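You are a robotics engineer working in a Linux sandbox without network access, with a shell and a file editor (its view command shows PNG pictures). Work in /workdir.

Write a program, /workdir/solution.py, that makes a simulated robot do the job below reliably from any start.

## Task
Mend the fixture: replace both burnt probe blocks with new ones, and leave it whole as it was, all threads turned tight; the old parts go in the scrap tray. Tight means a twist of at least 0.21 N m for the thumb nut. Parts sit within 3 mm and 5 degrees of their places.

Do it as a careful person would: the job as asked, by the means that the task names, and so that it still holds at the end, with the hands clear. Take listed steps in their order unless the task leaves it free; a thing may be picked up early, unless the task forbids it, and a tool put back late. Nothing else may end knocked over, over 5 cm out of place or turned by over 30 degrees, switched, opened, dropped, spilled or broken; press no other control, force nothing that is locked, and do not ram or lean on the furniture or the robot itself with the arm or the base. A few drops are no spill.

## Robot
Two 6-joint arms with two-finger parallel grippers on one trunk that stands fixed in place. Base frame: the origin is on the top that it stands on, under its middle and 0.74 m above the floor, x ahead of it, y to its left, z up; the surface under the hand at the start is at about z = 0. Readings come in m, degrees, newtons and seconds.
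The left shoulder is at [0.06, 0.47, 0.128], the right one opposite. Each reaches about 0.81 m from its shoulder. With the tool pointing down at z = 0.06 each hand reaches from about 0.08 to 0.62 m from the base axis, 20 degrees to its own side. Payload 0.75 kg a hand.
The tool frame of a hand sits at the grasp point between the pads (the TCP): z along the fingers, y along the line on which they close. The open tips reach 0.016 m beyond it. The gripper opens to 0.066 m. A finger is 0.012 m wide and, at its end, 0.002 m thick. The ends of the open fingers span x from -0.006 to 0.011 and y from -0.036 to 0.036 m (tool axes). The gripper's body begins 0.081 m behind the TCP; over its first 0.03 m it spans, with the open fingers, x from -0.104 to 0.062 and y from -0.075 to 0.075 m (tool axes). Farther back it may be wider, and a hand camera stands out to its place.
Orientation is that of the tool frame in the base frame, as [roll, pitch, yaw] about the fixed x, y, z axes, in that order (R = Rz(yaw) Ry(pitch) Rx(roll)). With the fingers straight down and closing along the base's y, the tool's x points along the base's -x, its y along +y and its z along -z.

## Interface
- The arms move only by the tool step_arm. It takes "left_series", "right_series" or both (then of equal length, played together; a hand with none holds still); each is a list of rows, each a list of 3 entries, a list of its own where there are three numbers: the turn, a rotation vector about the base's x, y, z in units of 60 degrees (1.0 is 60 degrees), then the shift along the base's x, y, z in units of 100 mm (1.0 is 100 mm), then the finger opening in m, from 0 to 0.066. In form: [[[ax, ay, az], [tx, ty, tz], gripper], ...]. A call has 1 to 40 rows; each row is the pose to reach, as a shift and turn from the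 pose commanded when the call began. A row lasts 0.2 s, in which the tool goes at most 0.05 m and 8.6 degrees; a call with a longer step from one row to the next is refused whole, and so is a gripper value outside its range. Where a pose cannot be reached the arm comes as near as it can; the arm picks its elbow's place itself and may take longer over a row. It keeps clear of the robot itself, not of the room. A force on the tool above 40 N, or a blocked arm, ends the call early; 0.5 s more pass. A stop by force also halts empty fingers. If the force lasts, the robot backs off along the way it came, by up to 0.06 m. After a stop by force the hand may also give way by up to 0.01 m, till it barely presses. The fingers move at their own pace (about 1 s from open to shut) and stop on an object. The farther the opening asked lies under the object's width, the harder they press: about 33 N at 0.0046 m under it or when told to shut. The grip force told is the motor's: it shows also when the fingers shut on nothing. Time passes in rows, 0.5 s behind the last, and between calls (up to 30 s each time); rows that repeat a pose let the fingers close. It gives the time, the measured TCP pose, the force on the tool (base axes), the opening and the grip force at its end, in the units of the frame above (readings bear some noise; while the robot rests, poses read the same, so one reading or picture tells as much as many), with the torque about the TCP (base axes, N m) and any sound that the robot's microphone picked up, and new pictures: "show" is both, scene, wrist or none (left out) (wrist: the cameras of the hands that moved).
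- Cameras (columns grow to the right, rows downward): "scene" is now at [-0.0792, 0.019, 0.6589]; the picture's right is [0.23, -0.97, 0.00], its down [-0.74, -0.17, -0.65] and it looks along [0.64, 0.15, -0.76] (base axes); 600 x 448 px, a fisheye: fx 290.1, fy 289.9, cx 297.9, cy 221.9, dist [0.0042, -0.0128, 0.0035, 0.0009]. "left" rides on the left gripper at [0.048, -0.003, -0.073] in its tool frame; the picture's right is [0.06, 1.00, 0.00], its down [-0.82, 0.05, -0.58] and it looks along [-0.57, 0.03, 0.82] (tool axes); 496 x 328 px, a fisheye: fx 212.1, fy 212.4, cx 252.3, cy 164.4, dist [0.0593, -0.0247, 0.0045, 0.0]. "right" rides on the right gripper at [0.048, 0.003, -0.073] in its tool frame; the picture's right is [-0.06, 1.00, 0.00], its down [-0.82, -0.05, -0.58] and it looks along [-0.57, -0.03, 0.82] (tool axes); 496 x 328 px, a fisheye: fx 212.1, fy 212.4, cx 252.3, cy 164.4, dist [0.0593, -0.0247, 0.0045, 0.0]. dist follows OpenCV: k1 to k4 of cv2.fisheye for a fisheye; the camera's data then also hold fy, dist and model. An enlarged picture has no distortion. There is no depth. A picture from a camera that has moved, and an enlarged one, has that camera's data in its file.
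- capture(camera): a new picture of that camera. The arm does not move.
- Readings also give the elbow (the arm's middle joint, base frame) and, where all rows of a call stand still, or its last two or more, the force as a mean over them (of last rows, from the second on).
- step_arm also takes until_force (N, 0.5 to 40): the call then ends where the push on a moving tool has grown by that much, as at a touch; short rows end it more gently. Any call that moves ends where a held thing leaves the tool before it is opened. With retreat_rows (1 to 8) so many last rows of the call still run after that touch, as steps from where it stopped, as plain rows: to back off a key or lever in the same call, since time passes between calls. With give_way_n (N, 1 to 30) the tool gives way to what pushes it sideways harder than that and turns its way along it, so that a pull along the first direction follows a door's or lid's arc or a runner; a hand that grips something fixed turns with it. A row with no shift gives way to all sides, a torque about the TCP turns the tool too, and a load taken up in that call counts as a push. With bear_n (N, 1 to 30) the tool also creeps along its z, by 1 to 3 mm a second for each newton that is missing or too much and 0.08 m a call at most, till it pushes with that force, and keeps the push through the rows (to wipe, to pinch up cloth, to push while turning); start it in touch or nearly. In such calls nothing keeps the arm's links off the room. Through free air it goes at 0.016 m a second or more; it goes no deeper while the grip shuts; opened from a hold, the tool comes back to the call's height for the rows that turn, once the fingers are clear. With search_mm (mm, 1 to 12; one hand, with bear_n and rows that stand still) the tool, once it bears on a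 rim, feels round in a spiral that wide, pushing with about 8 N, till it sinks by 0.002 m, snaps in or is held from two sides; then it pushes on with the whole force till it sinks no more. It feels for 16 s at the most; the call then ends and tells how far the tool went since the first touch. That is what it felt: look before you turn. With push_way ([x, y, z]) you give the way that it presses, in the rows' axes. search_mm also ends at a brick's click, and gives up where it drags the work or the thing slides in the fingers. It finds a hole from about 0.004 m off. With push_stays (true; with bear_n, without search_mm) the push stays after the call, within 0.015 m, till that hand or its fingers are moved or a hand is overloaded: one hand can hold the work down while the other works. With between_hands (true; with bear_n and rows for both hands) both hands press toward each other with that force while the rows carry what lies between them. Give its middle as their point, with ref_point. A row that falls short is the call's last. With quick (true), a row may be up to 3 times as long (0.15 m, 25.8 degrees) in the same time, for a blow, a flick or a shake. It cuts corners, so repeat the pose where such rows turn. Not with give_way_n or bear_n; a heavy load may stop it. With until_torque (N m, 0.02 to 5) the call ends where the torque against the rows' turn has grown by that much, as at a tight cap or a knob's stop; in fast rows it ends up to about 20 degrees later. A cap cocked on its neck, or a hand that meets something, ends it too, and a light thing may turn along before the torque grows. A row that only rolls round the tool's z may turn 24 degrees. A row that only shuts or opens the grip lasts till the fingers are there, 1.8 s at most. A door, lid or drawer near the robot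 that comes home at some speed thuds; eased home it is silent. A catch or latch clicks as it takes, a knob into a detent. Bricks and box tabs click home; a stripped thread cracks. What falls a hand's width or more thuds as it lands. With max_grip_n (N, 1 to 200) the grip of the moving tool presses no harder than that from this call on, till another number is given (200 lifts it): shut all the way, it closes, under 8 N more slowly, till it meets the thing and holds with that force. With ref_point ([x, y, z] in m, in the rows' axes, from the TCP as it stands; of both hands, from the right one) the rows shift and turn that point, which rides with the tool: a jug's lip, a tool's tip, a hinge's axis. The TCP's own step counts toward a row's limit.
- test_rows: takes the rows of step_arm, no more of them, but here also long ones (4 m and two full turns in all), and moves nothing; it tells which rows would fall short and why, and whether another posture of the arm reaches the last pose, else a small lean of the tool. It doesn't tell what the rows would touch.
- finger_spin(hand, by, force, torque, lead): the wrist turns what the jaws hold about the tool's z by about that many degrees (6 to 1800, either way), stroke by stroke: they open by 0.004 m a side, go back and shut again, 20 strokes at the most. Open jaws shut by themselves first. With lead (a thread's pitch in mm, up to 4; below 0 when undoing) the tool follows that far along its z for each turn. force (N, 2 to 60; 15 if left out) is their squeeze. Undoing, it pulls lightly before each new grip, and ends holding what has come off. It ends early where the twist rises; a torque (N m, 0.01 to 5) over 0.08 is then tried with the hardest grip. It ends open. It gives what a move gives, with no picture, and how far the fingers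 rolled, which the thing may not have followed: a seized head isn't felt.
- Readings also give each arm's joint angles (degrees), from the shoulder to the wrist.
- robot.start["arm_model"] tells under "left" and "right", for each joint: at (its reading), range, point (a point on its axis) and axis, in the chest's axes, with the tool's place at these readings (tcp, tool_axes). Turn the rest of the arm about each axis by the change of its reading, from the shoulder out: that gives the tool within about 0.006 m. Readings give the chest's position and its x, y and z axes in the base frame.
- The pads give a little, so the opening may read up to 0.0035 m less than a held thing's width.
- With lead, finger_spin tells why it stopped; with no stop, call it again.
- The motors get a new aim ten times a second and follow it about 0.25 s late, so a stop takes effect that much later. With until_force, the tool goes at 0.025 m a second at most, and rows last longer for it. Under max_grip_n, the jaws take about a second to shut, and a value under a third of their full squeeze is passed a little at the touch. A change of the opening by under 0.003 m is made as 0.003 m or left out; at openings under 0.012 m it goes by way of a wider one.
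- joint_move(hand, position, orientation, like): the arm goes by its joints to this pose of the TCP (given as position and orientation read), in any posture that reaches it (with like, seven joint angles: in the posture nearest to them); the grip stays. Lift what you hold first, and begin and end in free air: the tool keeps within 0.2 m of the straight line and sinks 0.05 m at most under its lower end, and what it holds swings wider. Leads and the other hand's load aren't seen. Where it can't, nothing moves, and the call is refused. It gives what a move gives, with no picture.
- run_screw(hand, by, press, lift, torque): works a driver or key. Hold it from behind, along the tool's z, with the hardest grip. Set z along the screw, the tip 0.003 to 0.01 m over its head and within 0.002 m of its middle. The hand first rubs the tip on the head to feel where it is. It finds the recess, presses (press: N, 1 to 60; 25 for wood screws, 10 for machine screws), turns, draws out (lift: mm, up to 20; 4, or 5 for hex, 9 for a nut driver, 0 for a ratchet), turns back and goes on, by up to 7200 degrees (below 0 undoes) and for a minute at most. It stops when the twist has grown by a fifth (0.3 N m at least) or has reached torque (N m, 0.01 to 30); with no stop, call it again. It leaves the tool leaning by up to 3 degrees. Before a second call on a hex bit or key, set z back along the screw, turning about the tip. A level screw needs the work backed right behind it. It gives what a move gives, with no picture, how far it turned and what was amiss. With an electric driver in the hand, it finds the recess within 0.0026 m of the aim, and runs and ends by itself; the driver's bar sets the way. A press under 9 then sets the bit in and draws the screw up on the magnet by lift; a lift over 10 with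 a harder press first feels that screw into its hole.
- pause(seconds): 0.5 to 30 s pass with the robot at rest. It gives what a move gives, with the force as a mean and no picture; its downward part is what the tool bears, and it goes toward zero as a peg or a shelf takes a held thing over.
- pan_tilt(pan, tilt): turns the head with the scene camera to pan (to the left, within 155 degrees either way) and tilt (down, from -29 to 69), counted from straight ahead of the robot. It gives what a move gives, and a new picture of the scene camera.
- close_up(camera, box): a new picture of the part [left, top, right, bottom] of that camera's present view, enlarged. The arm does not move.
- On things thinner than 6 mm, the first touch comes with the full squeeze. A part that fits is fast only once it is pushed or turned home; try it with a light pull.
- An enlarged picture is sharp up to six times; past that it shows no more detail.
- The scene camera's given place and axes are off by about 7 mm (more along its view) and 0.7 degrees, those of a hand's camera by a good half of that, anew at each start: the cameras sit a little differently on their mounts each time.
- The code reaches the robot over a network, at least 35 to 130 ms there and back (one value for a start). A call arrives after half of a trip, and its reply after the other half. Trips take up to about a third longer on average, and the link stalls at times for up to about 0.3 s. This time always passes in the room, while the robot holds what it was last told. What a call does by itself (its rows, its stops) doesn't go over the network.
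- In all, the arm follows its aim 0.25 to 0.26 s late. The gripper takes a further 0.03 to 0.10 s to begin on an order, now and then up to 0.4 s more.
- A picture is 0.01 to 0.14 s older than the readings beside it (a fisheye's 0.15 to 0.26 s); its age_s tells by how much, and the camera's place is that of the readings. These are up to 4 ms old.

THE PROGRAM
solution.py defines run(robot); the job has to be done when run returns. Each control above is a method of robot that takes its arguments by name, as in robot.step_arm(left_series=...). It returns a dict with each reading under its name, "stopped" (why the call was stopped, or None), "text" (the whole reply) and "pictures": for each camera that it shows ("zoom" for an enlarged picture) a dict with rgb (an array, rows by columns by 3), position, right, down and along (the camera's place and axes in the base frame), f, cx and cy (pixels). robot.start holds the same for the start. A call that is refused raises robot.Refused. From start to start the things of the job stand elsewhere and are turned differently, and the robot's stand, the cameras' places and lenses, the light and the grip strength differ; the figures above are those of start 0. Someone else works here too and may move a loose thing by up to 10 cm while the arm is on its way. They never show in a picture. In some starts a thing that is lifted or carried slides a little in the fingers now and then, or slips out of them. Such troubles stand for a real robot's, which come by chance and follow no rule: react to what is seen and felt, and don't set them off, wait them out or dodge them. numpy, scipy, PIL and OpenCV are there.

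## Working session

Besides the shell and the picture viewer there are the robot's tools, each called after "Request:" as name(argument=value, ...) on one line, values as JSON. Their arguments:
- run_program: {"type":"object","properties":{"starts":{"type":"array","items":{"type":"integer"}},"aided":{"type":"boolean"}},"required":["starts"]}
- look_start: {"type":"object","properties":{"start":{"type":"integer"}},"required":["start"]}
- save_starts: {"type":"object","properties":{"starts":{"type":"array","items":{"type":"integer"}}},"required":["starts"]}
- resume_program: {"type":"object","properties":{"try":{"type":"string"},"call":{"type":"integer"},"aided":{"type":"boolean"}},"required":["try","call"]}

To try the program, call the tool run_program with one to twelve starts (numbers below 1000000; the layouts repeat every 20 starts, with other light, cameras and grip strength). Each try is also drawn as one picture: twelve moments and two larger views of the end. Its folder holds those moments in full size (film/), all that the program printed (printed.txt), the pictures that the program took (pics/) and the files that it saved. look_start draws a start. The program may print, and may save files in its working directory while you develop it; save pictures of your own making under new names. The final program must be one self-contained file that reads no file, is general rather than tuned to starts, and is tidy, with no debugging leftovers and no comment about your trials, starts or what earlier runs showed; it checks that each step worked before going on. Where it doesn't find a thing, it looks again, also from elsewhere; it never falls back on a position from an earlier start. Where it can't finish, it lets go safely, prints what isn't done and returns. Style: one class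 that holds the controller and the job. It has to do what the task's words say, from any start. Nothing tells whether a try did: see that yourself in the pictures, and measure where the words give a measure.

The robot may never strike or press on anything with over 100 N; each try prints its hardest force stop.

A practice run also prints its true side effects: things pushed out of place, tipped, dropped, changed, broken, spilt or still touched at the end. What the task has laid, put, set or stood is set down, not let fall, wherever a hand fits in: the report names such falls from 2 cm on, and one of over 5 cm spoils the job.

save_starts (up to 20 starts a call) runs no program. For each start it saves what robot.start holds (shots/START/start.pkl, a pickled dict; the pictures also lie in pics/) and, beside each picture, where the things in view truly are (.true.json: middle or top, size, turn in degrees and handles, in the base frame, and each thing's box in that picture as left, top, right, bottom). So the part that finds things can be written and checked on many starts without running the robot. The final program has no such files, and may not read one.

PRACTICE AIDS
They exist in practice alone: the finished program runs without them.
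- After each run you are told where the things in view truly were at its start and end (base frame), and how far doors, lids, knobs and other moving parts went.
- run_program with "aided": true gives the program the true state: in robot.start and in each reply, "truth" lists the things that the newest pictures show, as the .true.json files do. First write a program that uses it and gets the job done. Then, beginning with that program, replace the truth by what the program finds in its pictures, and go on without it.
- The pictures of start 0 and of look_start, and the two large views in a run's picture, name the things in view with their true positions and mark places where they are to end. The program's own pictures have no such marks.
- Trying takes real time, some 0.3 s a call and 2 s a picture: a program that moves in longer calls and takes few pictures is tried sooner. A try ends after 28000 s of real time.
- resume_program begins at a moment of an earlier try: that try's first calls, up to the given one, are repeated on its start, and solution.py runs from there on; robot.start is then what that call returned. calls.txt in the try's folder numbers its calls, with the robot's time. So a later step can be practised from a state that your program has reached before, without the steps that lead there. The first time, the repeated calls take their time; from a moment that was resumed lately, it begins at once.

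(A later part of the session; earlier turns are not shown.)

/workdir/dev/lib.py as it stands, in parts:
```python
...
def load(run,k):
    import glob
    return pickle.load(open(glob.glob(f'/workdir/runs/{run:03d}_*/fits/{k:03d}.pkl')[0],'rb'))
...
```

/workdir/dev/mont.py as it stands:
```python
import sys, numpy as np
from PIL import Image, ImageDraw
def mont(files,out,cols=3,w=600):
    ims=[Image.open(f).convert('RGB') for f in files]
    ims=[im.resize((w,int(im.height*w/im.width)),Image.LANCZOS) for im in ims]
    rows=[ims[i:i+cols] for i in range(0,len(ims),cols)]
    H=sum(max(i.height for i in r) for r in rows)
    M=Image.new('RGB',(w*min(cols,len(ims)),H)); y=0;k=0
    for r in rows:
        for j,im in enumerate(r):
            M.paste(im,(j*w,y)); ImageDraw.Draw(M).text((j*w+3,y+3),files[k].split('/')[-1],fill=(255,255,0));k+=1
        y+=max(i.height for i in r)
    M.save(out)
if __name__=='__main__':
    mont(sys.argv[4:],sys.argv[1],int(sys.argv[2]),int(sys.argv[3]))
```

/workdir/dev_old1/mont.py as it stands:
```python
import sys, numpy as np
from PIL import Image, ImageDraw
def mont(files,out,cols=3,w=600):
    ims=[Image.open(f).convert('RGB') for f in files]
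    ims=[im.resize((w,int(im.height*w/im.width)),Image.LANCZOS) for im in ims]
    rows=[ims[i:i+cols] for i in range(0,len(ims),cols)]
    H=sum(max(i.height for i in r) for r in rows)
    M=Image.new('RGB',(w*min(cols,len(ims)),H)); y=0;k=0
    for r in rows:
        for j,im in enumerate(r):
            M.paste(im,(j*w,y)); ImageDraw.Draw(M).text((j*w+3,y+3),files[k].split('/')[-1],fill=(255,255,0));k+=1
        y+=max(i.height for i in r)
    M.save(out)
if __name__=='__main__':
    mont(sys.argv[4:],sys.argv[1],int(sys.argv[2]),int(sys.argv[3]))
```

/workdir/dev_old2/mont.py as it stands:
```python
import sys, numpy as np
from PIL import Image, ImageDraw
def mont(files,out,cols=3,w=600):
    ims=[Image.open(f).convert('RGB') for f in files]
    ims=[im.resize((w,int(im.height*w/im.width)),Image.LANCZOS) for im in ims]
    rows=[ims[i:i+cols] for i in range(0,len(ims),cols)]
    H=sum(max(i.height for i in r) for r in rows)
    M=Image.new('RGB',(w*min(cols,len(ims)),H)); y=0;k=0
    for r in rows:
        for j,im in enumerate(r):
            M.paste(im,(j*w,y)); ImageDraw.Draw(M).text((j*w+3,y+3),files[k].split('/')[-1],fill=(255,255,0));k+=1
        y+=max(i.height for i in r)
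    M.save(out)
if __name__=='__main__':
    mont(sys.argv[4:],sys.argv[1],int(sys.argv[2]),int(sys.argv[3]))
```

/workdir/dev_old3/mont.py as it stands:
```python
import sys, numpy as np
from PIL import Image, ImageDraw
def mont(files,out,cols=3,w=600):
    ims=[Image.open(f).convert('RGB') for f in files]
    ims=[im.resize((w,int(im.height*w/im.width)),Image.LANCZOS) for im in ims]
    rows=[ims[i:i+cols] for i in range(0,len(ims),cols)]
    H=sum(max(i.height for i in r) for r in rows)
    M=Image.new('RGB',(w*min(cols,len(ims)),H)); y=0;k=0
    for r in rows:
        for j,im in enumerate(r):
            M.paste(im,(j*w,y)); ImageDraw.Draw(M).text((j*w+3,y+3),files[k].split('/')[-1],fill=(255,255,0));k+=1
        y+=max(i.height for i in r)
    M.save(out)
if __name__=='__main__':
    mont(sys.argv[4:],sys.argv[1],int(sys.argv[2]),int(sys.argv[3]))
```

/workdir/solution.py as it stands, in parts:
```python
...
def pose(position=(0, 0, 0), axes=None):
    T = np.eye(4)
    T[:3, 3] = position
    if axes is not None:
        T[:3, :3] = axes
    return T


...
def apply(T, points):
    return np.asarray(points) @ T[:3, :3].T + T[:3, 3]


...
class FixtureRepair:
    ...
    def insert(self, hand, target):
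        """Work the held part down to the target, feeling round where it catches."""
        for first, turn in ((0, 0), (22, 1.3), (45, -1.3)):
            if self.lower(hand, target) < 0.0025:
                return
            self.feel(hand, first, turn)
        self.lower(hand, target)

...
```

Request:
run_program(starts=[20,22,26,24,35,37])

```text
start 20: the program ran to its end; ended at 1068 s after 502 calls; force stops 0; side effects: none; picture: runs/029_start20/film.png
truly, at the start (base frame, m): probe block middle [0.242, -0.368, 0.023], turned -62.0 degrees; probe block middle [0.175, -0.1, 0.049], turned -90.0 degrees; probe block middle [0.271, -0.42, 0.023], turned -62.0 degrees; guide plate middle [0.175, -0.1, 0.053], turned -90.0 degrees; nest plate middle [0.175, -0.1, 0.063], turned -90.0 degrees; thumb nut middle [0.175, -0.03, 0.075], turned -90.0 degrees; thumb nut middle [0.175, -0.17, 0.075], turned -90.0 degrees; burnt probe block middle [0.175, -0.066, 0.049], turned -90.0 degrees; burnt probe block middle [0.175, -0.134, 0.049], turned -90.0 degrees; scrap tray inside top [0.255, 0.17, 0.004], turned -90.0 degrees; block tray middle [0.257, -0.394, 0.008], turned -62.0 degrees; scrap tray middle [0.255, 0.17, 0.013], turned -90.0 degrees; leaflet middle [0.496, -0.055, 0.133], turned -90.0 degrees
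truly, at the end (base frame, m): probe block middle [0.242, -0.368, 0.023], turned -62.0 degrees; probe block middle [0.175, -0.1, 0.049], turned -90.0 degrees; probe block middle [0.271, -0.42, 0.023], turned -62.0 degrees; guide plate middle [0.303, -0.159, 0.004], turned -90.0 degrees; nest plate middle [-0.11, -0.181, 0.006], turned -90.0 degrees; thumb nut middle [-0.031, -0.189, 0.008], turned -107.0 degrees; thumb nut middle [0.05, -0.183, 0.008], turned -108.0 degrees; burnt probe block middle [0.254, 0.142, 0.023], turned -90.0 degrees; burnt probe block middle [0.255, 0.203, 0.023], turned -90.0 degrees; scrap tray inside top [0.255, 0.17, 0.004], turned -90.0 degrees; block tray middle [0.257, -0.394, 0.008], turned -62.0 degrees; scrap tray middle [0.255, 0.17, 0.013], turned -90.0 degrees
Trouble: the burnt block isn't seen in the scrap tray.
Trouble: the burnt block isn't seen in the scrap tray.
Trouble: the burnt block isn't in sight.
Trouble: the burnt block isn't seen in the scrap tray.
Trouble: the burnt block isn't seen in the scrap tray.
Trouble: the burnt block isn't in sight.
Trouble: the burnt block isn't in sight.
Trouble: the burnt block isn't seen in the scrap tray.
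Giving up: a step failed 8 times. Not done: put the burnt blocks in the scrap tray; fit the new blocks; put th

start 22: the program ran to its end; ended at 37 s after 36 calls; force stops 0; side effects: none; picture: runs/029_start22/film.png
truly, at the start (base frame, m): probe block middle [0.301, -0.314, 0.023], turned -97.0 degrees; probe block middle [0.325, -0.1, 0.049], turned -90.0 degrees; probe block middle [0.294, -0.374, 0.023], turned -97.0 degrees; guide plate middle [0.325, -0.1, 0.053], turned -90.0 degrees; nest plate middle [0.325, -0.1, 0.063], turned -90.0 degrees; thumb nut middle [0.325, -0.03, 0.075], turned -90.0 degrees; thumb nut middle [0.325, -0.17, 0.075], turned -90.0 degrees; burnt probe block middle [0.325, -0.066, 0.049], turned -90.0 degrees; burnt probe block middle [0.325, -0.134, 0.049], turned -90.0 degrees; scrap tray inside top [0.405, 0.17, 0.004], turned -90.0 degrees; block tray middle [0.298, -0.344, 0.008], turned -97.0 degrees; scrap tray middle [0.405, 0.17, 0.013], turned -90.0 degrees; leaflet middle [0.592, -0.185, 0.133], turned -89.0 degrees
truly, at the end (base frame, m): probe block middle [0.301, -0.314, 0.023], turned -97.0 degrees; probe block middle [0.325, -0.1, 0.049], turned -90.0 degrees; probe block middle [0.294, -0.374, 0.023], turned -97.0 degrees; guide plate middle [0.325, -0.1, 0.053], turned -90.0 degrees; nest plate middle [0.325, -0.1, 0.063], turned -90.0 degrees; thumb nut middle [0.325, -0.03, 0.075], turned -90.0 degrees; thumb nut middle [0.325, -0.17, 0.075], turned -90.0 degrees; burnt probe block middle [0.325, -0.066, 0.049], turned -90.0 degrees; burnt probe block middle [0.325, -0.134, 0.049], turned -90.0 degrees; scrap tray inside top [0.405, 0.17, 0.004], turned -90.0 degrees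; scrap tray middle [0.405, 0.17, 0.013], turned -90.0 degrees; block tray middle [0.298, -0.344, 0.008], turned -97.0 degrees; leaflet middle [0.592, -0.185, 0.133], turned -89.0 degrees
Trouble: a pose is out of reach.
Trouble: a pose is out of reach.
Trouble: a pose is out of reach.
Giving up: a step failed 3 times. Not done: take the nuts and plates off; put the burnt blocks in the scrap tr
Trouble in clearing the hands: a pose is out of reach.
Trouble in clearing the hands: a pose is out of reach.
Trouble in clearing the hands: a pose is out of reach.

start 26: the program ran to its end; ended at 497 s after 222 calls; force stops 0; side effects: none; picture: runs/029_start26/film.png
truly, at the start (base frame, m): probe block middle [0.31, -0.333, 0.023], turned -64.0 degrees; probe block middle [0.225, -0.1, 0.049], turned -90.0 degrees; probe block middle [0.336, -0.387, 0.023], turned -64.0 degrees; guide plate middle [0.225, -0.1, 0.053], turned -90.0 degrees; nest plate middle [0.225, -0.1, 0.063], turned -90.0 degrees; thumb nut middle [0.225, -0.03, 0.075], turned -90.0 degrees; thumb nut middle [0.225, -0.17, 0.075], turned -90.0 degrees; burnt probe block middle [0.225, -0.066, 0.049], turned -90.0 degrees; burnt probe block middle [0.225, -0.134, 0.049], turned -90.0 degrees; scrap tray inside top [0.305, 0.17, 0.004], turned -90.0 degrees; block tray middle [0.323, -0.36, 0.008], turned -64.0 degrees; scrap tray middle [0.305, 0.17, 0.013], turned -90.0 degrees
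truly, at the end (base frame, m): probe block middle [0.31, -0.333, 0.023], turned -64.0 degrees; probe block middle [0.225, -0.1, 0.049], turned -90.0 degrees; probe block middle [0.336, -0.387, 0.023], turned -64.0 degrees; guide plate middle [0.473, -0.38, 0.004], turned -90.0 degrees; nest plate middle [-0.058, -0.184, 0.006], turned -90.0 degrees; thumb nut middle [0.021, -0.19, 0.008], turned 165.0 degrees; thumb nut middle [0.101, -0.177, 0.008], turned -108.0 degrees; burnt probe block middle [0.225, -0.066, 0.049], turned -90.0 degrees; burnt probe block middle [0.187, 0.079, 0.019], turned -91.0 degrees; scrap tray inside top [0.305, 0.17, 0.004], turned -90.0 degrees; block tray middle [0.323, -0.36, 0.008], turned -64.0 degrees; scrap tray middle [0.305, 0.17, 0.013], turned -90.0 degrees
Trouble: a pose is out of reach.
Trouble: a pose is out of reach.
Trouble: a pose is out of reach.
Trouble: a pose is out of reach.
Trouble: a pose is out of reach.
Trouble: a pose is out of reach.
Trouble: a pose is out of reach.
Trouble: a pose is out of reach.
Giving up: a step failed 8 times. Not done: put the burnt blocks in the scrap tray; fit the new blocks; put th
Trouble in clearing the hands: a pose is out of reach.

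start 24: the program ran to its end; ended at 691 s after 316 calls; force stops 0; side effects: none; picture: runs/029_start24/film.png
truly, at the start (base frame, m): probe block middle [0.386, -0.21, 0.023], turned -93.0 degrees; probe block middle [0.325, 0.0, 0.049], turned -90.0 degrees; probe block middle [0.383, -0.27, 0.023], turned -93.0 degrees; guide plate middle [0.325, 0.0, 0.053], turned -90.0 degrees; nest plate middle [0.325, 0.0, 0.063], turned -90.0 degrees; thumb nut middle [0.325, 0.07, 0.075], turned -90.0 degrees; thumb nut middle [0.325, -0.07, 0.075], turned -90.0 degrees; burnt probe block middle [0.325, 0.034, 0.049], turned -90.0 degrees; burnt probe block middle [0.325, -0.034, 0.049], turned -90.0 degrees; scrap tray inside top [0.405, 0.27, 0.004], turned -90.0 degrees; block tray middle [0.385, -0.24, 0.008], turned -93.0 degrees; scrap tray middle [0.405, 0.27, 0.013], turned -90.0 degrees; leaflet middle [0.61, -0.015, 0.133], turned -81.0 degrees
truly, at the end (base frame, m): probe block middle [0.386, -0.21, 0.023], turned -93.0 degrees; probe block middle [0.325, 0.0, 0.049], turned -90.0 degrees; probe block middle [0.383, -0.27, 0.023], turned -93.0 degrees; guide plate middle [0.115, 0.167, 0.004], turned -90.0 degrees; nest plate middle [0.285, 0.247, 0.006], turned -90.0 degrees; thumb nut middle [0.199, 0.087, 0.008], turned -158.0 degrees; thumb nut middle [0.2, -0.109, 0.008], turned -136.0 degrees; burnt probe block middle [0.409, 0.244, 0.023], turned -90.0 degrees; burnt probe block middle [0.407, 0.305, 0.023], turned -89.0 degrees; scrap tray inside top [0.405, 0.27, 0.004], turned -90.0 degrees; scrap tray middle [0.405, 0.27, 0.013], turned -90.0 degrees; block tray middle [0.385, -0.24, 0.008], turned -93.0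 degrees
Trouble: the fingers missed the burnt block.
Trouble: the burnt block isn't seen in the scrap tray.
Trouble: the burnt block isn't seen in the scrap tray.
Trouble: the burnt block isn't seen in the scrap tray.
Trouble: the burnt block isn't seen in the scrap tray.
Trouble: the burnt block isn't seen in the scrap tray.
Trouble: the burnt block isn't seen in the scrap tray.
Trouble: the burnt block isn't seen in the scrap tray.
Trouble: the burnt block isn't seen in the scrap tray.
Giving up: a step failed 8 times. Not done: put the burnt blocks in the scrap tray; fit the new blocks; put th

start 35: the program ran to its end; ended at 1470 s after 615 calls; force stops 0; side effects: none; picture: runs/029_start35/film.png
truly, at the start (base frame, m): probe block middle [0.222, -0.336, 0.023], turned -85.0 degrees; probe block middle [0.275, -0.05, 0.049], turned -90.0 degrees; probe block middle [0.227, -0.396, 0.023], turned -85.0 degrees; guide plate middle [0.275, -0.05, 0.053], turned -90.0 degrees; nest plate middle [0.275, -0.05, 0.063], turned -90.0 degrees; thumb nut middle [0.275, 0.02, 0.075], turned -90.0 degrees; thumb nut middle [0.275, -0.12, 0.075], turned -90.0 degrees; burnt probe block middle [0.275, -0.016, 0.049], turned -90.0 degrees; burnt probe block middle [0.275, -0.084, 0.049], turned -90.0 degrees; scrap tray inside top [0.355, 0.22, 0.004], turned -90.0 degrees; block tray middle [0.224, -0.366, 0.008], turned -85.0 degrees; scrap tray middle [0.355, 0.22, 0.013], turned -90.0 degrees; leaflet middle [0.582, 0.013, 0.133], turned -80.0 degrees
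truly, at the end (base frame, m): probe block middle [0.275, -0.016, 0.049], turned -90.0 degrees; probe block middle [0.275, -0.05, 0.049], turned -90.0 degrees; probe block middle [0.275, -0.084, 0.049], turned -90.0 degrees; guide plate middle [0.275, -0.05, 0.053], turned -90.0 degrees; nest plate middle [0.274, -0.049, 0.063], turned -90.0 degrees; thumb nut middle [0.275, 0.02, 0.075], turned -118.0 degrees; thumb nut middle [0.275, -0.12, 0.075], turned 56.0 degrees; burnt probe block middle [0.354, 0.194, 0.023], turned -89.0 degrees; burnt probe block middle [0.355, 0.252, 0.023], turned -90.0 degrees; scrap tray inside top [0.355, 0.22, 0.004], turned -90.0 degrees; block tray middle [0.224, -0.366, 0.008], turned -85.0 degrees; scrap tray middle [0.355, 0.22, 0.013], turned -90.0 degrees
Trouble: the nut left the fingers.
Trouble: the fingers missed the burnt block.
The fixture is mended.

start 37: the program ran to its end; ended at 896 s after 448 calls; force stops 2, the hardest at 43 N; side effects: none; picture: runs/029_start37/film.png
truly, at the start (base frame, m): probe block middle [0.194, -0.25, 0.023], turned -117.0 degrees; probe block middle [0.225, 0.0, 0.049], turned -90.0 degrees; probe block middle [0.167, -0.303, 0.023], turned -117.0 degrees; guide plate middle [0.225, 0.0, 0.053], turned -90.0 degrees; nest plate middle [0.225, 0.0, 0.063], turned -90.0 degrees; thumb nut middle [0.225, 0.07, 0.075], turned -90.0 degrees; thumb nut middle [0.225, -0.07, 0.075], turned -90.0 degrees; burnt probe block middle [0.225, 0.034, 0.049], turned -90.0 degrees; burnt probe block middle [0.225, -0.034, 0.049], turned -90.0 degrees; scrap tray inside top [0.305, 0.27, 0.004], turned -90.0 degrees; leaflet middle [0.515, 0.081, 0.133], turned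 -92.0 degrees; block tray middle [0.18, -0.277, 0.008], turned -117.0 degrees; scrap tray middle [0.305, 0.27, 0.013], turned -90.0 degrees
truly, at the end (base frame, m): probe block middle [0.194, -0.25, 0.023], turned -117.0 degrees; probe block middle [0.225, 0.0, 0.049], turned -90.0 degrees; probe block middle [0.167, -0.303, 0.023], turned -117.0 degrees; guide plate middle [0.034, -0.184, 0.004], turned -90.0 degrees; nest plate middle [0.328, -0.239, 0.006], turned -89.0 degrees; thumb nut middle [0.114, 0.17, 0.008], turned 161.0 degrees; thumb nut middle [0.115, -0.166, 0.008], turned -119.0 degrees; burnt probe block middle [0.291, 0.247, 0.023], turned -89.0 degrees; burnt probe block middle [0.286, 0.303, 0.023], turned -90.0 degrees; scrap tray inside top [0.287, 0.27, 0.004], turned -90.0 degrees; scrap tray middle [0.287, 0.27, 0.013], turned -90.0 degrees; block tray middle [0.18, -0.277, 0.008], turned -117.0 degrees
Trouble: the nut left the fingers.
Trouble: the burnt block isn't seen in the scrap tray.
Trouble: stopped in row 7 (left hand): the force on the tool passed its limit at 40 N (the readings are from a
Trouble: the burnt block isn't seen in the scrap tray.
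Trouble: stopped in row 8 (left hand): the force on the tool passed its limit at 43 N (the readings are from a
Trouble: the burnt block isn't seen in the scrap tray.
Trouble: the burnt block isn't seen in the scrap tray.
Trouble: the burnt block isn't seen in the scrap tray.
Trouble: the burnt block isn't seen in the scrap tray.
Giving up: a step failed 8 times. Not done: put the burnt blocks in the scrap tray; fit the new blocks; put th
```

```bash
cd /workdir; tail -25 runs/029_start22/log.txt | cut -c1-420; echo; grep -n "reach" runs/029_start26/log.txt | cut -c1-420 | head -5
```

```text
   [16] fit#4 sight_fixture share 0.96 d [-10.99 -20.47   5.32  -3.17   1.13   1.64]
   [16] fit#5 sight_fixture share 0.99 d [-0.   -0.07 -0.2   0.06  0.01 -0.02]
   [18] fit#6 sight_fixture share 0.94 d [ 1.35  3.59 -0.76 -0.07  0.29  0.76]
   [18] fit#7 sight_fixture share 0.99 d [ 0.06 -0.11 -0.12  0.04  0.03 -0.01]
   [20] fit#8 sight_fixture share 0.95 d [ 1.26 -1.78  2.46 -0.16 -0.24 -0.42]
   [20] fit#9 sight_fixture share 0.99 d [ 0.02 -0.04 -0.14  0.03  0.   -0.02]
   [20] calibrate_arm left [-0.02  0.86 -1.66 -3.01  2.82 -2.49] [ 2.88 -0.45  1.15]
   [21] step_arm: left hand out of reach, approached as far as the arm can: row 5 (row 5: the arm is stretched; short by 0.007 m and 0.0 degrees)
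Trouble: a pose is out of reach.
== [23] t=24.2 free_hands [] -> 
   [24] step_arm: left hand out of reach, approached as far as the arm can: row 3 (row 3: the arm is stretched; short by 0.004 m and 0.0 degrees)
Trouble: a pose is out of reach.
== [26] t=27.0 free_hands [] -> 
   [27] step_arm: left hand out of reach, approached as far as the arm can: row 2 (row 2: the arm is stretched; short by 0.004 m and 0.0 degrees)
Trouble: a pose is out of reach.
Giving up: a step failed 3 times. Not done: take the nuts and plates off; put the burnt blocks in the scrap tray; fit the new blocks; put the plates back; screw the nuts down tight.
== [29] t=29.7 free_hands [] -> 
   [30] step_arm: left hand out of reach, approached as far as the arm can: row 3 (row 3: the arm is stretched; short by 0.005 m and 0.0 degrees)
Trouble in clearing the hands: a pose is out of reach.
== [32] t=32.6 free_hands [] -> 
   [33] step_arm: left hand out of reach, approached as far as the arm can: row 2 (row 2: the arm is stretched; short by 0.004 m and 0.0 degrees)
Trouble in clearing the hands: a pose is out of reach.
== [35] t=35.2 free_hands [] -> 
   [36] step_arm: left hand out of reach, approached as far as the arm can: row 4 (row 4: the arm is stretched; short by 0.003 m and 0.0 degrees)
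Trouble in clearing the hands: a pose is out of reach.

112:   [195] step_arm: right hand out of reach, approached as far as the arm can: row 4 (row 4: the arm is stretched; short by 0.006 m and 0.0 degrees)
113:Trouble: a pose is out of reach.
115:   [198] step_arm: right hand out of reach, approached as far as the arm can: row 3 (row 3: the arm is stretched; short by 0.005 m and 0.0 degrees)
116:Trouble: a pose is out of reach.
118:   [201] step_arm: right hand out of reach, approached as far as the arm can: row 2 (row 2: the arm is stretched; short by 0.006 m and 0.0 degrees)
```

```bash
cd /workdir; for s in 20 24 37; do echo == $s; grep -n -B12 -m1 "isn't seen in the scrap" runs/029_start$s/log.txt | cut -c1-200; done
```

```text
== 20
139-   [248] fit#55 sight_loose share 0.91 d [ 0.15  0.57 -2.28  0.46 -0.2   0.17] [265. 175.  -2.] lean 1 merit 0.76
140-   [248] search_view scrap tray True [265.15 174.57  -2.28] lean 0 heading 0
141-   [251] fit#56 sight_held share 0.87 d [-1.34 -0.06 -0.1  -0.01 -2.23  0.05]
142-   [251] sight_held tips in part [ 0.06  0.92 11.44] pitch -1.7 heading -89.9
143-   [253] t=639.5 settle left n=2 ok=True miss [-0.59  0.2  -0.88 -0.14  0.12 -0.26]
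144-   [255] lower 0.8 lag 4.7
145-== [258] t=649.7 set_down ['left'] -> 
146-   [261] fit#57 sight_loose share 0.94 d [-0.07  1.1  -0.21  0.57 -0.25  0.06] [265. 174.  -2.] lean 1 merit 0.79
147-   [261] search_view scrap tray True [265.08 173.67  -2.49] lean 0 heading 0
148-   [261] fit#58 sight_loose share 0.53 d [ 0.04  0.24 -0.56  0.19 -0.04 -0.05] [264. 144.   1.] lean 0 merit 0.46
149-   [261] fit#59 sight_loose share 0.52 d [ 0.03  0.95 -0.12  0.    0.04  0.02] [264. 144.   1.] lean 1 merit 0.45
150-   [261] search_view burnt block False [266.26 140.63   1.72] lean 0 heading 0
151:Trouble: the burnt block isn't seen in the scrap tray.
== 24
139-   [238] fit#58 sight_loose share 0.94 d [ 1.93 -0.17 -0.74  0.21 -0.35  0.65] [423. 282.  -1.] lean 0 merit 0.74
140-   [238] search_view scrap tray True [422.93 281.83  -0.74] lean 0 heading 1
141-   [241] fit#59 sight_held share 0.84 d [-1.18  0.01  0.65  0.05 -0.5  -0.2 ]
142-   [241] sight_held tips in part [-0.    1.03 11.38] pitch 0.4 heading -90.2
143-   [243] t=586.4 settle left n=2 ok=True miss [-0.09 -1.74  0.21 -0.12 -0.11 -0.42]
144-   [245] lower 1.6 lag 5.2
145-== [248] t=596.2 set_down ['left'] -> 
146-   [251] fit#60 sight_loose share 0.93 d [ 1.1  -0.16 -0.15  0.22 -0.19 -0.36] [422. 278.  -1.] lean 0 merit 0.74
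147-   [251] search_view scrap tray True [422.03 277.68  -0.89] lean 0 heading 0
148-   [251] fit#61 sight_loose share 0.61 d [ 0.06  0.32 -0.55  0.2  -0.25  0.28] [426. 250.   3.] lean 0 merit 0.52
149-   [251] fit#62 sight_loose share 0.64 d [-0.13  0.09  0.37 -0.01  0.01 -0.45] [426. 250.   2.] lean 1 merit 0.55
150-   [251] search_view burnt block False [425.6  249.41   3.26] lean 0 heading 0
151:Trouble: the burnt block isn't seen in the scrap tray.
== 37
143-   [247] fit#58 sight_loose share 0.82 d [ 0.21 -0.04 -0.22 -0.02 -0.22 -0.29] [320. 275.  -2.] lean 4 merit 0.68
144-   [247] search_view scrap tray True [320.36 275.09  -1.84] lean 0 heading 1
145-   [250] fit#59 sight_held share 0.76 d [-1.35  0.04  1.34  0.03 -0.31 -0.07]
146-   [250] sight_held tips in part [-0.04  1.06 10.5 ] pitch 0.3 heading -90.1
147-   [252] t=598.3 settle left n=2 ok=True miss [ 0.6   0.6  -0.15  0.03 -0.01  0.11]
148-   [255] lower 1.9 lag 5.1
149-== [258] t=610.4 set_down ['left'] -> 
150-   [261] fit#60 sight_loose share 0.80 d [ 0.53  0.    1.99  0.94 -1.37  0.01] [319. 272.   0.] lean 2 merit 0.68
151-   [261] search_view scrap tray True [318.88 272.1    0.16] lean 0 heading 1
152-   [261] fit#61 sight_loose share 0.59 d [-0.59  0.63 -0.29  0.08 -0.13  0.69] [322. 247.   2.] lean 0 merit 0.51
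153-   [261] fit#62 sight_loose share 0.59 d [ 0.08 -0.17  0.23 -0.05 -0.   -1.81] [322. 247.   2.] lean 1 merit 0.51
154-   [261] search_view burnt block False [323.62 243.6    2.16] lean 0 heading 1
155:Trouble: the burnt block isn't seen in the scrap tray.
```

```bash
cd /workdir; python3 dev/mont.py /tmp/m.png 3 1500 runs/029_start20/fits/058_0.jpg runs/029_start24/fits/061_0.jpg runs/029_start37/fits/061_0.jpg; grep -n -B8 -A3 "missed the burnt" runs/029_start24/log.txt runs/029_start35/log.txt | cut -c19-220
```

```text
og.txt-97-   [172] fit#37 sight_fixture share 0.92 d [ 0.06 -0.05 -0.07 -0.02 -0.    0.03]
og.txt-98-== [172] t=422.6 find_burnt [] -> 
og.txt-99-   [178] fit#38 sight_fixture share 0.90 d [-4.63  2.99 -3.48  0.07 -0.23 -0.49]
og.txt-100-   [178] fit#39 sight_fixture share 0.96 d [-0.01 -0.17 -0.11  0.1  -0.05 -0.02]
og.txt-101-   [180] t=442.8 settle left n=2 ok=True miss [ 0.18 -0.52 -0.84 -0.   -0.05  0.01]
og.txt-102-   [181] fit#40 sight_fixture share 0.92 d [ 0.13  0.11  2.88 -0.1  -0.   -0.01]
og.txt-103-   [181] fit#41 sight_fixture share 0.97 d [ 0.01 -0.18 -0.05  0.05 -0.08  0.03]
og.txt-104-   [184] t=455.6 settle left n=3 ok=True miss [-0.49 -0.06 -0.6   0.16 -0.07 -0.21]
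og.txt:105:Trouble: the fingers missed the burnt block.
og.txt-106-== [189] t=462.4 free_hands [] -> 
og.txt-107-   [193] fit#42 sight_fixture share 0.70 d [-0.03  4.51 -0.15  0.13  0.06  0.27]
og.txt-108-   [193] fit#43 sight_fixture share 0.70 d [-0.03  4.6  -0.23  0.19  0.08  0.3 ]

og.txt-110-   [199] fit#40 sight_fixture share 0.98 d [-0.   -0.    0.01 -0.02 -0.   -0.01]
og.txt-111-== [199] t=480.9 find_burnt [] -> 
og.txt-112-   [205] fit#41 sight_fixture share 0.93 d [-0.85  0.5  -0.65 -0.05  0.1  -0.16]
og.txt-113-   [205] fit#42 sight_fixture share 0.99 d [-0.01 -0.15 -0.04  0.08 -0.04  0.01]
og.txt-114-   [207] t=501.6 settle left n=2 ok=True miss [ 0.39  0.52 -0.48 -0.09  0.06 -0.23]
og.txt-115-   [208] fit#43 sight_fixture share 0.87 d [-0.09 -0.24  1.22 -0.17  0.06  0.07]
og.txt-116-   [208] fit#44 sight_fixture share 0.94 d [ 0.01 -0.19 -0.05  0.03 -0.06  0.01]
og.txt-117-   [213] t=522.5 settle left n=5 ok=True miss [ 1.12  0.63 -1.35 -0.01 -0.15  0.2 ]
og.txt:118:Trouble: the fingers missed the burnt block.
og.txt-119-== [218] t=528.6 free_hands [] -> 
og.txt-120-   [222] fit#45 sight_fixture share 0.73 d [-0.27  0.15 -1.16  0.12 -0.14  0.26]
og.txt-121-   [222] fit#46 sight_fixture share 0.73 d [-0.21  0.21 -1.29  0.18 -0.23  0.27]
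```

View /tmp/m.png

```text
read_image /tmp/m.png failed: ret.returncode=1, ret.stderr=b'convert: the picture is 4500x1500 pixels; each side may be at most 4096\n'
```

```bash
cd /workdir; python3 dev/mont.py /tmp/m.png 3 620 runs/029_start20/fits/058_0.jpg runs/029_start24/fits/061_0.jpg runs/029_start37/fits/061_0.jpg; python3 - <<'E'
import pickle
for s,r in ((24,range(183,190)),(35,range(212,219))):
    L=pickle.load(open(f'/workdir/runs/029_start{s}/log.pkl','rb'))
    for i in r:
        c,k,o=L[i]; print(s,i+1,c,o.get('time_s'),[(o.get(h+'_grip_width'),o.get(h+'_finger_force')) for h in ('left','right')], [k[x][-1][2] for x in k if 'series' in x])
E
```

```text
24 184 step_arm 455.6 [(0.0499, 0.0), (0.0439, 0.1)] [0.05]
24 185 step_arm 457.0 [(0.0426, 32.6), (0.0439, 0.0)] [0.0]
24 186 step_arm 458.0 [(0.0565, 0.0), (0.0439, 0.0)] [0.0566]
24 187 step_arm 459.8 [(0.0565, 0.1), (0.0439, 0.2)] [0.0566]
24 188 step_arm 461.3 [(0.0655, 0.1), (0.0439, 0.1)] [0.066]
24 189 step_arm 462.4 [(0.0655, 0.1), (0.066, 0.2)] [0.066]
24 190 step_arm 464.3 [(0.0655, 0.0), (0.066, 0.1)] [0.066]
35 213 step_arm 522.5 [(0.0503, 0.0), (0.066, 0.0)] [0.05]
35 214 step_arm 524.0 [(0.0426, 33.0), (0.066, 0.1)] [0.0]
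35 215 step_arm 525.0 [(0.0565, 0.0), (0.066, 0.0)] [0.0566]
35 216 step_arm 526.8 [(0.0565, 0.0), (0.066, 0.0)] [0.0566]
35 217 step_arm 527.8 [(0.0655, 0.0), (0.066, 0.1)] [0.066]
35 218 step_arm 528.6 [(0.0655, 0.1), (0.066, 0.1)] [0.066]
35 219 step_arm 530.4 [(0.0655, 0.1), (0.066, 0.1)] [0.066]
```

View /tmp/m.png

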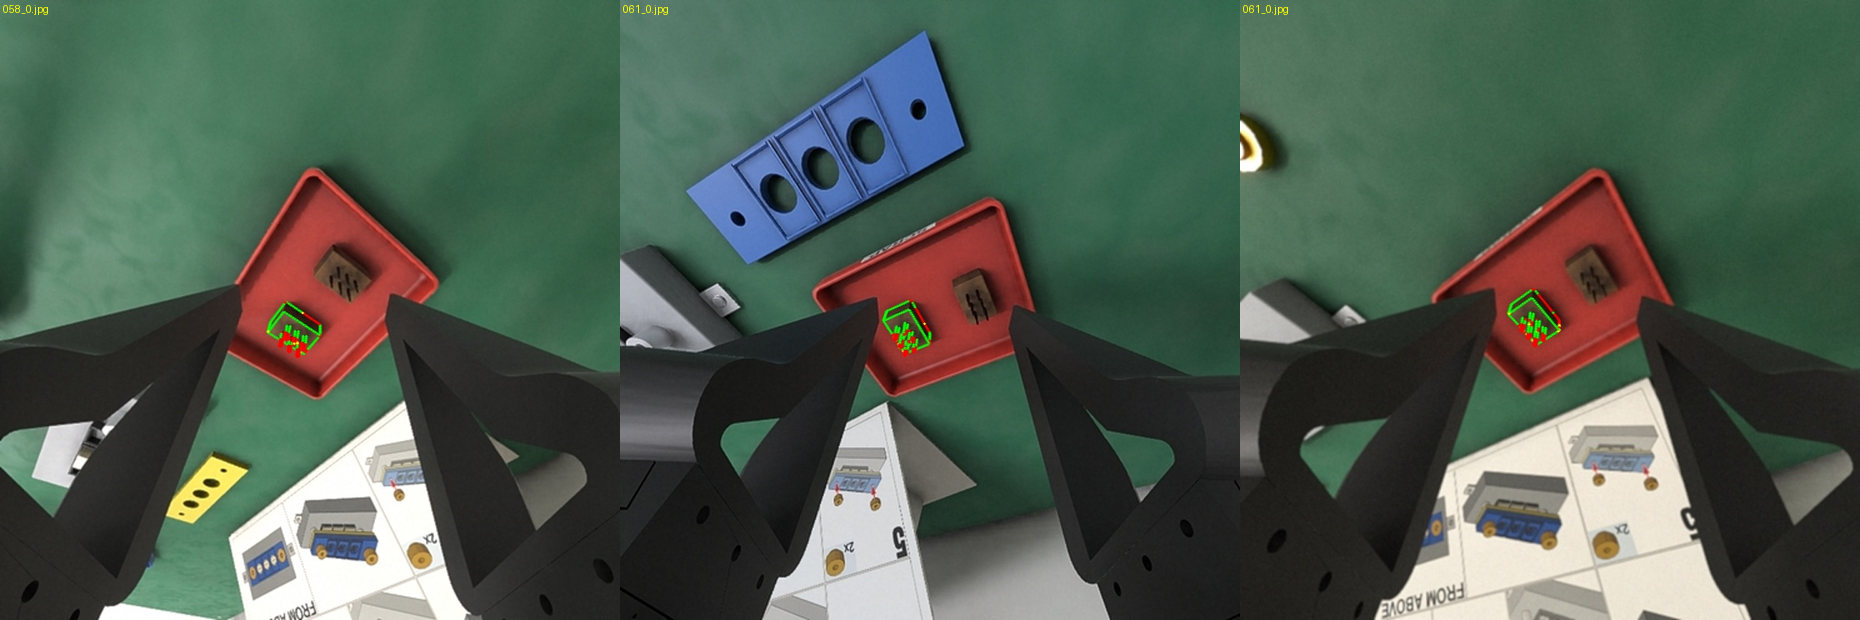

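```bash
cd /workdir; cat > /tmp/t7.py <<'E'
import sys,pickle,glob; sys.path.insert(0,'/workdir')
from solution import *
for d in ('029_start22','029_start26','029_start35','029_start24','029_start20'):
    L=pickle.load(open(f'/workdir/runs/{d}/log.pkl','rb')); job=pickle.load(open(f'/workdir/runs/{d}/job.pkl','rb'))
    mx={}
    for i,(c,k,o) in enumerate(L):
        if c!='step_arm': continue
        h='left' if 'left_series' in k else 'right'
        T=pose(o[h+'_position'],Rotation.from_euler('xyz',o[h+'_orientation'],degrees=True).as_matrix())
        w=apply(T,(0,0,-.2))-job['hands'][h]['points'][1]
        if 'out of reach' in o['text']: print(d,i+1,h,round(norm(w),4),w[2].round(3),o[h+'_joint angles'])
        else: mx[h]=max(mx.get(h,(0,)),(round(norm(w),4),round(w[2],3),o[h+'_joint angles'][3],i+1))
    print(d,mx)
print(job['hands']['left']['points'],job['hands']['left']['home'],np.degrees(job['hands']['left']['limits']))
E
python3 /tmp/t7.py
```

```text
029_start22 21 left 0.6056 0.233 [61.7, 55.6, 0.0, 12.4, 4.2, 111.0, -24.7]
029_start22 24 left 0.6058 0.226 [61.7, 57.1, 0.0, 10.9, 4.3, 111.7, -24.5]
029_start22 27 left 0.6055 0.224 [61.7, 56.7, 0.0, 12.0, 4.3, 111.5, -24.5]
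029_start22 30 left 0.6053 0.23 [61.7, 56.1, 0.0, 11.9, 4.3, 112.1, -24.5]
029_start22 33 left 0.6057 0.233 [61.7, 55.9, 0.0, 11.6, 4.4, 112.5, -24.5]
029_start22 36 left 0.6058 0.239 [61.7, 55.3, 0.0, 11.7, 4.4, 112.9, -24.5]
029_start22 {'left': (np.float64(0.6059), np.float64(0.233), 12.5, 22), 'right': (np.float64(0.4465), np.float64(0.361), 96.4, 35)}
029_start26 195 right 0.6057 0.221 [76.5, 56.0, 0.0, 14.1, 2.6, 108.4, -14.9]
029_start26 198 right 0.6059 0.216 [76.5, 57.9, 0.0, 11.3, 2.7, 110.4, -14.8]
029_start26 201 right 0.6059 0.217 [76.5, 57.7, 0.0, 11.4, 2.7, 110.6, -14.8]
029_start26 204 right 0.6056 0.22 [76.5, 56.8, 0.0, 12.7, 2.7, 110.7, -14.5]
029_start26 207 right 0.6057 0.225 [76.4, 55.5, 0.0, 14.2, 2.7, 110.4, -14.6]
029_start26 210 right 0.6056 0.23 [76.4, 55.3, 0.0, 13.8, 2.7, 111.0, -14.6]
029_start26 213 right 0.6055 0.234 [76.4, 55.0, 0.0, 13.4, 2.7, 111.5, -14.5]
029_start26 216 right 0.6059 0.239 [76.4, 55.2, 0.0, 12.0, 2.8, 112.4, -14.5]
029_start26 219 right 0.6058 0.245 [76.4, 54.9, 0.0, 11.3, 2.8, 113.1, -14.4]
029_start26 {'left': (np.float64(0.5759), np.float64(0.243), 47.7, 21), 'right': (np.float64(0.606), np.float64(0.218), 11.5, 203)}
029_start35 {'left': (np.float64(0.6058), np.float64(0.244), 14.2, 219), 'right': (np.float64(0.5738), np.float64(0.243), 48.7, 318)}
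029_start24 {'left': (np.float64(0.6034), np.float64(0.254), 21.5, 190), 'right': (np.float64(0.5372), np.float64(0.243), 66.2, 29)}
029_start20 {'left': (np.float64(0.5812), np.float64(0.203), 44.2, 246), 'right': (np.float64(0.5841), np.float64(0.258), 42.0, 193)}
[[0.06 0.47 0.08]
 [0.06 0.47 0.13]
 [0.1  0.47 0.43]
 [0.3  0.47 0.41]
 [0.4  0.47 0.4 ]
 [0.4  0.47 0.3 ]] [[-1.    0.   -0.01  0.4 ]
 [ 0.    1.   -0.    0.47]
 [ 0.01 -0.   -1.    0.2 ]
 [ 0.    0.    0.    1.  ]] [[-175.  175.]
 [-104.   70.]
 [   2.  178.]
 [-175.  175.]
 [-105.  126.]
 [-175.  175.]]
```

```bash
cd /workdir; sed -n 155,215p runs/029_start37/log.txt | grep -v sight_fixture | cut -c1-170; grep -n -B6 -A12 "nut left" runs/029_start37/log.txt | cut -c1-150
```

```text
Trouble: the burnt block isn't seen in the scrap tray.
== [263] t=617.5 free_hands [] -> 
   [265] fit#63 sight_loose share 0.58 d [-0.29  0.26  0.35 -0.03 -0.06  0.04] [322. 243.   3.] lean 0 merit 0.51
   [265] fit#64 sight_loose share 0.59 d [-0.1   0.06  0.44  0.    0.01 -0.48] [323. 243.   2.] lean 1 merit 0.51
   [265] search_view burnt block False [323.62 243.6    2.16] lean 0 heading 1
   [269] fit#65 sight_loose share 0.56 d [ 0.03 -0.14 -0.61  0.09 -0.21 -0.27] [321. 242.   2.] lean 0 merit 0.48
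   [269] fit#66 sight_loose share 0.57 d [ 0.06 -0.08  0.16 -0.03  0.01  0.71] [321. 242.   1.] lean 1 merit 0.50
   [269] search_view burnt block False [323.62 243.6    2.16] lean 0 heading 1
   [271] fit#67 sight_loose share 0.00 d [-0.  0.  0.  0.  0. -0.] [303. 223.   2.] lean 0 merit 0.00
   [271] search_view burnt block False [323.62 243.6    2.16] lean 0 heading 1
   [273] fit#68 sight_loose share 0.00 d [-0.  0.  0.  0.  0. -0.] [303. 223.   2.] lean 0 merit 0.00
   [273] search_view burnt block False [323.62 243.6    2.16] lean 0 heading 1
   [275] fit#69 sight_loose share 0.59 d [-0.13  0.08 -1.03  0.19 -0.13  0.37] [318. 249.   1.] lean 0 merit 0.51
   [275] fit#70 sight_loose share 0.58 d [-0.01 -0.02 -0.1  -0.05 -0.    0.95] [319. 249.   0.] lean 1 merit 0.50
   [275] fit#71 sight_loose share 0.84 d [-0.04 -0.01  0.14 -0.   -0.05 -0.28] [314. 306.   2.] lean 1 merit 0.72
   [275] search_view burnt block False [323.62 243.6    2.16] lean 0 heading 1
   [279] fit#74 sight_seated share 0.02 d [0.   0.   0.   0.01 0.   0.02]
   [279] sight_seated burnt block False raised 0.0
   [279] fit#75 sight_loose share 0.50 d [-0.12 -0.94 -0.94  0.1  -0.14  6.24] [322. 253.   1.] lean 0 merit 0.43
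   [279] search_view burnt block False [323.62 243.6    2.16] lean 0 heading 1
   [285] fit#76 sight_loose share 0.65 d [-0.18 -0.05 -0.36  0.15 -0.11  0.25] [321. 246.   2.] lean 0 merit 0.56
   [285] fit#77 sight_loose share 0.64 d [-0.05  0.07  0.21  0.02 -0.01  0.05] [322. 246.   2.] lean 1 merit 0.55
   [285] search_view burnt block False [323.62 243.6    2.16] lean 0 heading 1
   [287] fit#78 sight_loose share 0.00 d [-0.  0.  0.  0.  0. -0.] [303. 223.   2.] lean 0 merit 0.00
   [287] search_view burnt block False [323.62 243.6    2.16] lean 0 heading 1
   [289] fit#79 sight_loose share 0.00 d [-0.  0.  0.  0.  0. -0.] [303. 223.   2.] lean 0 merit 0.00
   [289] search_view burnt block False [323.62 243.6    2.16] lean 0 heading 1
   [290] STOPPED step_arm stopped in row 7 (left hand): the force on the tool passed its limit at 40 N (the readings
Trouble: stopped in row 7 (left hand): the force on the tool passed its limit at 40 N (the readings are from after the stop); the commanded pose is now the measured one.
== [292] t=659.9 free_hands [] -> 
   [294] fit#80 sight_loose share 0.61 d [ 0.38  0.16 -1.    0.11 -0.06  0.3 ] [317. 249.   1.] lean 0 merit 0.53
   [294] fit#81 sight_loose share 0.61 d [ 0.02 -0.06  0.03 -0.04  0.   -1.94] [317. 248.  -0.] lean 0 merit 0.53
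   [294] fit#82 sight_loose share 0.81 d [-0.03  0.    0.14  0.   -0.02 -0.17] [313. 306.   2.] lean 1 merit 0.70
   [294] search_view burnt block False [323.62 243.6    2.16] lean 0 heading 1
   [300] fit#83 sight_loose share 0.54 d [ 0.43 -0.21 -0.47  0.12 -0.11  0.37] [322. 245.   2.] lean 0 merit 0.46
   [300] fit#84 sight_loose share 0.57 d [ 0.03 -0.12  0.08 -0.08  0.03 -1.51] [323. 245.  -0.] lean 1 merit 0.49
   [300] search_view burnt block False [323.62 243.6    2.16] lean 0 heading 1
   [302] fit#85 sight_loose share 0.00 d [-0.  0.  0.  0.  0. -0.] [303. 223.   2.] lean 0 merit 0.00
   [302] search_view burnt block False [323.62 243.6    2.16] lean 0 heading 1
   [304] fit#86 sight_loose share 0.00 d [-0.  0.  0.  0.  0. -0.] [303. 223.   2.] lean 0 merit 0.00
   [304] search_view burnt block False [323.62 243.6    2.16] lean 0 heading 1
   [306] fit#87 sight_loose share 0.54 d [ 0.16 -0.02 -0.13  0.1  -0.14  0.39] [318. 249.   2.] lean 0 merit 0.47
   [306] fit#88 sight_loose share 0.74 d [0.01 0.01 0.09 0.02 0.01 0.18] [314. 306.   2.] lean 1 merit 0.63
   [306] fit#89 sight_loose share 0.56 d [ 0.08 -0.11  0.28 -0.02  0.01  0.87] [318. 249.   2.] lean 1 merit 0.49
   [306] search_view burnt block False [323.62 243.6    2.16] lean 0 heading 1
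   [309] fit#92 sight_seated share 0.05 d [-0.01  0.01  0.09 -0.05 -0.01 -0.02]
   [309] sight_seated burnt block False raised 0.0
   [309] fit#93 sight_loose share 0.52 d [ 0.07 -0.14 -0.42  0.06 -0.13  3.92] [322. 250.   2.] lean 0 merit 0.45
   [309] search_view burnt block False [323.62 243.6    2.16] lean 0 heading 1
   [314] fit#94 sight_loose share 0.58 d [-0.14  0.19 -1.21  0.19 -0.27 -0.28] [319. 241.   1.] lean 0 merit 0.51
   [314] fit#95 sight_loose share 0.81 d [-0.06  0.03 -0.12  0.03  0.02  0.32] [317. 297.  -1.] lean 2 merit 0.70
   [314] fit#96 sight_loose share 0.57 d [ 0.   -0.09 -0.04 -0.06  0.04  0.88] [320. 240.  -0.] lean 1 merit 0.49
   [314] search_view burnt block False [323.62 243.6    2.16] lean 0 heading 1
   [316] fit#97 sight_loose share 0.00 d [-0.  0.  0.  0.  0. -0.] [303. 223.   2.] lean 0 merit 0.00
   [316] search_view burnt block False [323.62 243.6    2.16] lean 0 heading 1
   [318] fit#98 sight_loose share 0.00 d [-0.  0.  0.  0.  0. -0.] [303. 223.   2.] lean 0 merit 0.00
   [318] search_view burnt block False [323.62 243.6    2.16] lean 0 heading 1
56-   [96] roll_back raised 4.6 off [ 0.8  -0.68  0.81] lean 179.7
57-   [98] roll_back raised 5.7 off [ 0.87 -0.47  0.86] lean 179.7
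58-   [100] roll_back raised 6.9 off [ 0.85 -0.38  0.34] lean 179.8
59-== [106] t=265.3 unscrew ['left', 'nut'] -> 
60-   [106] free_spot [202. 186.]
61-   [108] STOPPED step_arm stopped in row 4 (left hand): the held thing left the tool; the commanded pose is now the 
62:Trouble: the nut left the fingers.
63-== [111] t=273.4 free_hands [] -> 
64-   [116] fit#25 sight_loose share 0.92 d [ 0.17  0.71 -1.16 -0.43  0.36 -2.42] [182. 212.  -5.] lean 14 merit 0.60
65-   [116] fit#26 sight_loose share 0.90 d [ 0.36 -1.06 -0.11  0.13 -0.04 -0.42] [181. 216.  -4.] lean 0 merit 0.58
66-   [116] search_view nut True [180.77 216.09  -4.28] lean 0 heading -158
67-== [116] t=280.8 look_for ['nut'] -> 
68-   [123] fit#27 sight_loose share 0.94 d [ 0.31 -0.32 -1.59  0.04 -0.06 -1.44] [182. 217.  -6.] lean 0 merit 0.58
69-   [123] search_view nut True [182.34 217.19  -5.88] lean 0 heading -149
70-   [123] choose_grasp [182.34 217.19  15.12] pitch 0 heading -59 roll 0 need 0 (0.044, True)
71-   [128] t=304.6 settle left n=2 ok=True miss [-0.03 -0.68 -0.22  0.18  0.1   0.17]
72-   [129] fit#28 sight_loose share 0.78 d [ 0.59 -0.81  0.75  0.23 -0.   -3.35] [183. 217.  -5.] lean 0 merit 0.50
73-   [133] t=321.3 settle left n=4 ok=True miss [ 1.12 -1.09  1.74 -0.27 -0.25 -0.1 ]
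74-== [135] t=324.6 pick_up ['left', 'nut'] -> True
```

```bash
cd /workdir; python3 - <<'E'
import pickle
L=pickle.load(open('/workdir/runs/029_start37/log.pkl','rb'))
for i in list(range(268,294)):
    c,k,o=L[i]; print(i+1,c,o.get('time_s'),o.get('left_position'),o.get('left_orientation'),o.get('left_wrist_force'),o.get('left_elbow'),len(k.get('left_series',[])))
E
ls runs/029_start37/pics | sed -n 1,200p | tr '\n' ' ' | cut -c1-1500
```

```text
269 close_up None None None None None 0
270 step_arm 627.5 [0.4739, 0.3049, 0.1407] [176.0, -1.2, 157.9] [-8.9, 2.9, 1.3] [0.202, 0.4079, 0.392] 8
271 close_up None None None None None 0
272 step_arm 629.8 [0.448, 0.1352, 0.1626] [175.8, -2.4, 140.3] [-4.5, 4.8, -2.1] [0.224, 0.3201, 0.338] 7
273 close_up None None None None None 0
274 step_arm 632.2 [0.2677, 0.2816, 0.1598] [176.0, -2.2, 137.5] [3.7, -3.9, 1.4] [0.058, 0.472, 0.4341] 9
275 close_up None None None None None 0
276 step_arm 636.3 [0.265, 0.2834, 0.1679] [176.0, -2.8, 137.5] [0.2, -0.3, -3.7] [0.056, 0.4739, 0.4341] 6
277 step_arm 638.4 [0.3071, 0.4614, 0.2899] [175.8, -1.8, -179.0] [-3.3, 0.2, -4.3] [0.02, 0.4739, 0.4308] 8
278 step_arm 642.2 [0.3074, 0.4621, 0.2902] [175.8, -1.8, -179.0] [-2.1, -0.7, -2.3] [0.021, 0.4731, 0.431] 0
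279 close_up None None None None None 0
280 step_arm 644.3 [0.3076, 0.4621, 0.2904] [175.8, -1.7, -179.0] [-1.9, 0.5, -1.8] [0.021, 0.4731, 0.431] 0
281 step_arm 647.3 [0.3078, 0.4622, 0.2907] [175.8, -1.7, -179.0] [-1.5, -0.4, -2.2] [0.021, 0.4731, 0.431] 0
282 pan_tilt 648.6 [0.3078, 0.4622, 0.2907] [175.8, -1.6, -179.0] [-1.1, -0.7, -1.9] [0.021, 0.4731, 0.431] 0
283 capture None None None None None 0
284 step_arm 651.1 [0.2838, 0.2895, 0.1699] [176.0, -0.9, 141.3] [0.5, -1.4, 1.8] [0.0591, 0.4711, 0.434] 9
285 close_up None None None None None 0
286 step_arm 654.7 [0.5078, 0.3173, 0.1748] [175.8, -1.9, 161.7] [-8.6, 2.6, -2.6] [0.2289, 0.4071, 0.375] 9
287 close_up None None None None None 0
288 step_arm 656.4 [0.5061, 0.222, 0.1664] [175.8, -1.0, 153.9] [-8.5, 7.9, 2.3] [0.245, 0.36, 0.345] 5
289 close_up None None None None None 0
290 step_arm 658.4 [0.3903, 0.2361, 0.193] [176.6, 6.6, 144.9] [-4.3, 2.6, -2.0] [0.127, 0.4199, 0.422] 10
291 step_arm 659.1 [0.3907, 0.2361, 0.1928] [176.6, 6.5, 144.9] [-6.2, 3.7, -3.4] [0.1271, 0.4189, 0.422] 1
292 step_arm 659.9 [0.3908, 0.236, 0.1929] [176.6, 6.5, 145.0] [-4.9, 3.8, -2.8] [0.1271, 0.4189, 0.422] 0
293 step_arm 661.6 [0.2807, 0.2869, 0.1606] [176.6, -1.7, 140.0] [4.5, -4.1, 0.4] [0.0611, 0.4688, 0.434] 6
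294 close_up None None None None None 0
000_left.json 000_left.png 000_right.json 000_right.png 000_scene.json 000_scene.png 003_zoom.json 003_zoom.png 006_zoom.json 006_zoom.png 009_zoom.json 009_zoom.png 011_zoom.json 011_zoom.png 012_scene.json 012_scene.png 013_scene.json 013_scene.png 014_zoom.json 014_zoom.png 015_scene.json 015_scene.png 017_zoom.json 017_zoom.png 020_zoom.json 020_zoom.png 022_zoom.json 022_zoom.png 029_zoom.json 029_zoom.png 031_zoom.json 031_zoom.png 033_zoom.json 033_zoom.png 037_scene.json 037_scene.png 040_zoom.json 040_zoom.png 044_zoom.json 044_zoom.png 083_zoom.json 083_zoom.png 097_scene.json 097_scene.png 100_zoom.json 100_zoom.png 104_zoom.json 104_zoom.png 143_scene.json 143_scene.png 145_zoom.json 145_zoom.png 149_scene.json 149_scene.png 152_zoom.json 152_zoom.png 159_zoom.json 159_zoom.png 170_zoom.json 170_zoom.png 181_scene.json 181_scene.png 184_zoom.json 184_zoom.png 187_zoom.json 187_zoom.png 195_zoom.json 195_zoom.png 206_scene.json 206_scene.png 209_zoom.json 209_zoom.png 212_zoom.json 212_zoom.png 223_zoom.json 223_zoom.png 234_zoom.json 234_zoom.png 237_scene.json 237_scene.png 240_zoom.json 240_zoom.png 244_zoom.json 244_zoom.png 251_zoom.json 251_zoom.png 254_zoom.json 254_zoom.png 269_zoom.json 269_zoom.png 272_scene.json 272_scene.png 275_zoom.json 275_zoom.png 278_zoom.json 278_zoom.png 286_zoom.json 286_zoom.png 289_zoom.json 289_zoom.png 301_zoom.json 301_zoom.png 305_zoom.json 305_zoom.png 307_scene.json 307_scene.png 309_zoom.json 309_zoom.png 311_zoom.json 
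```

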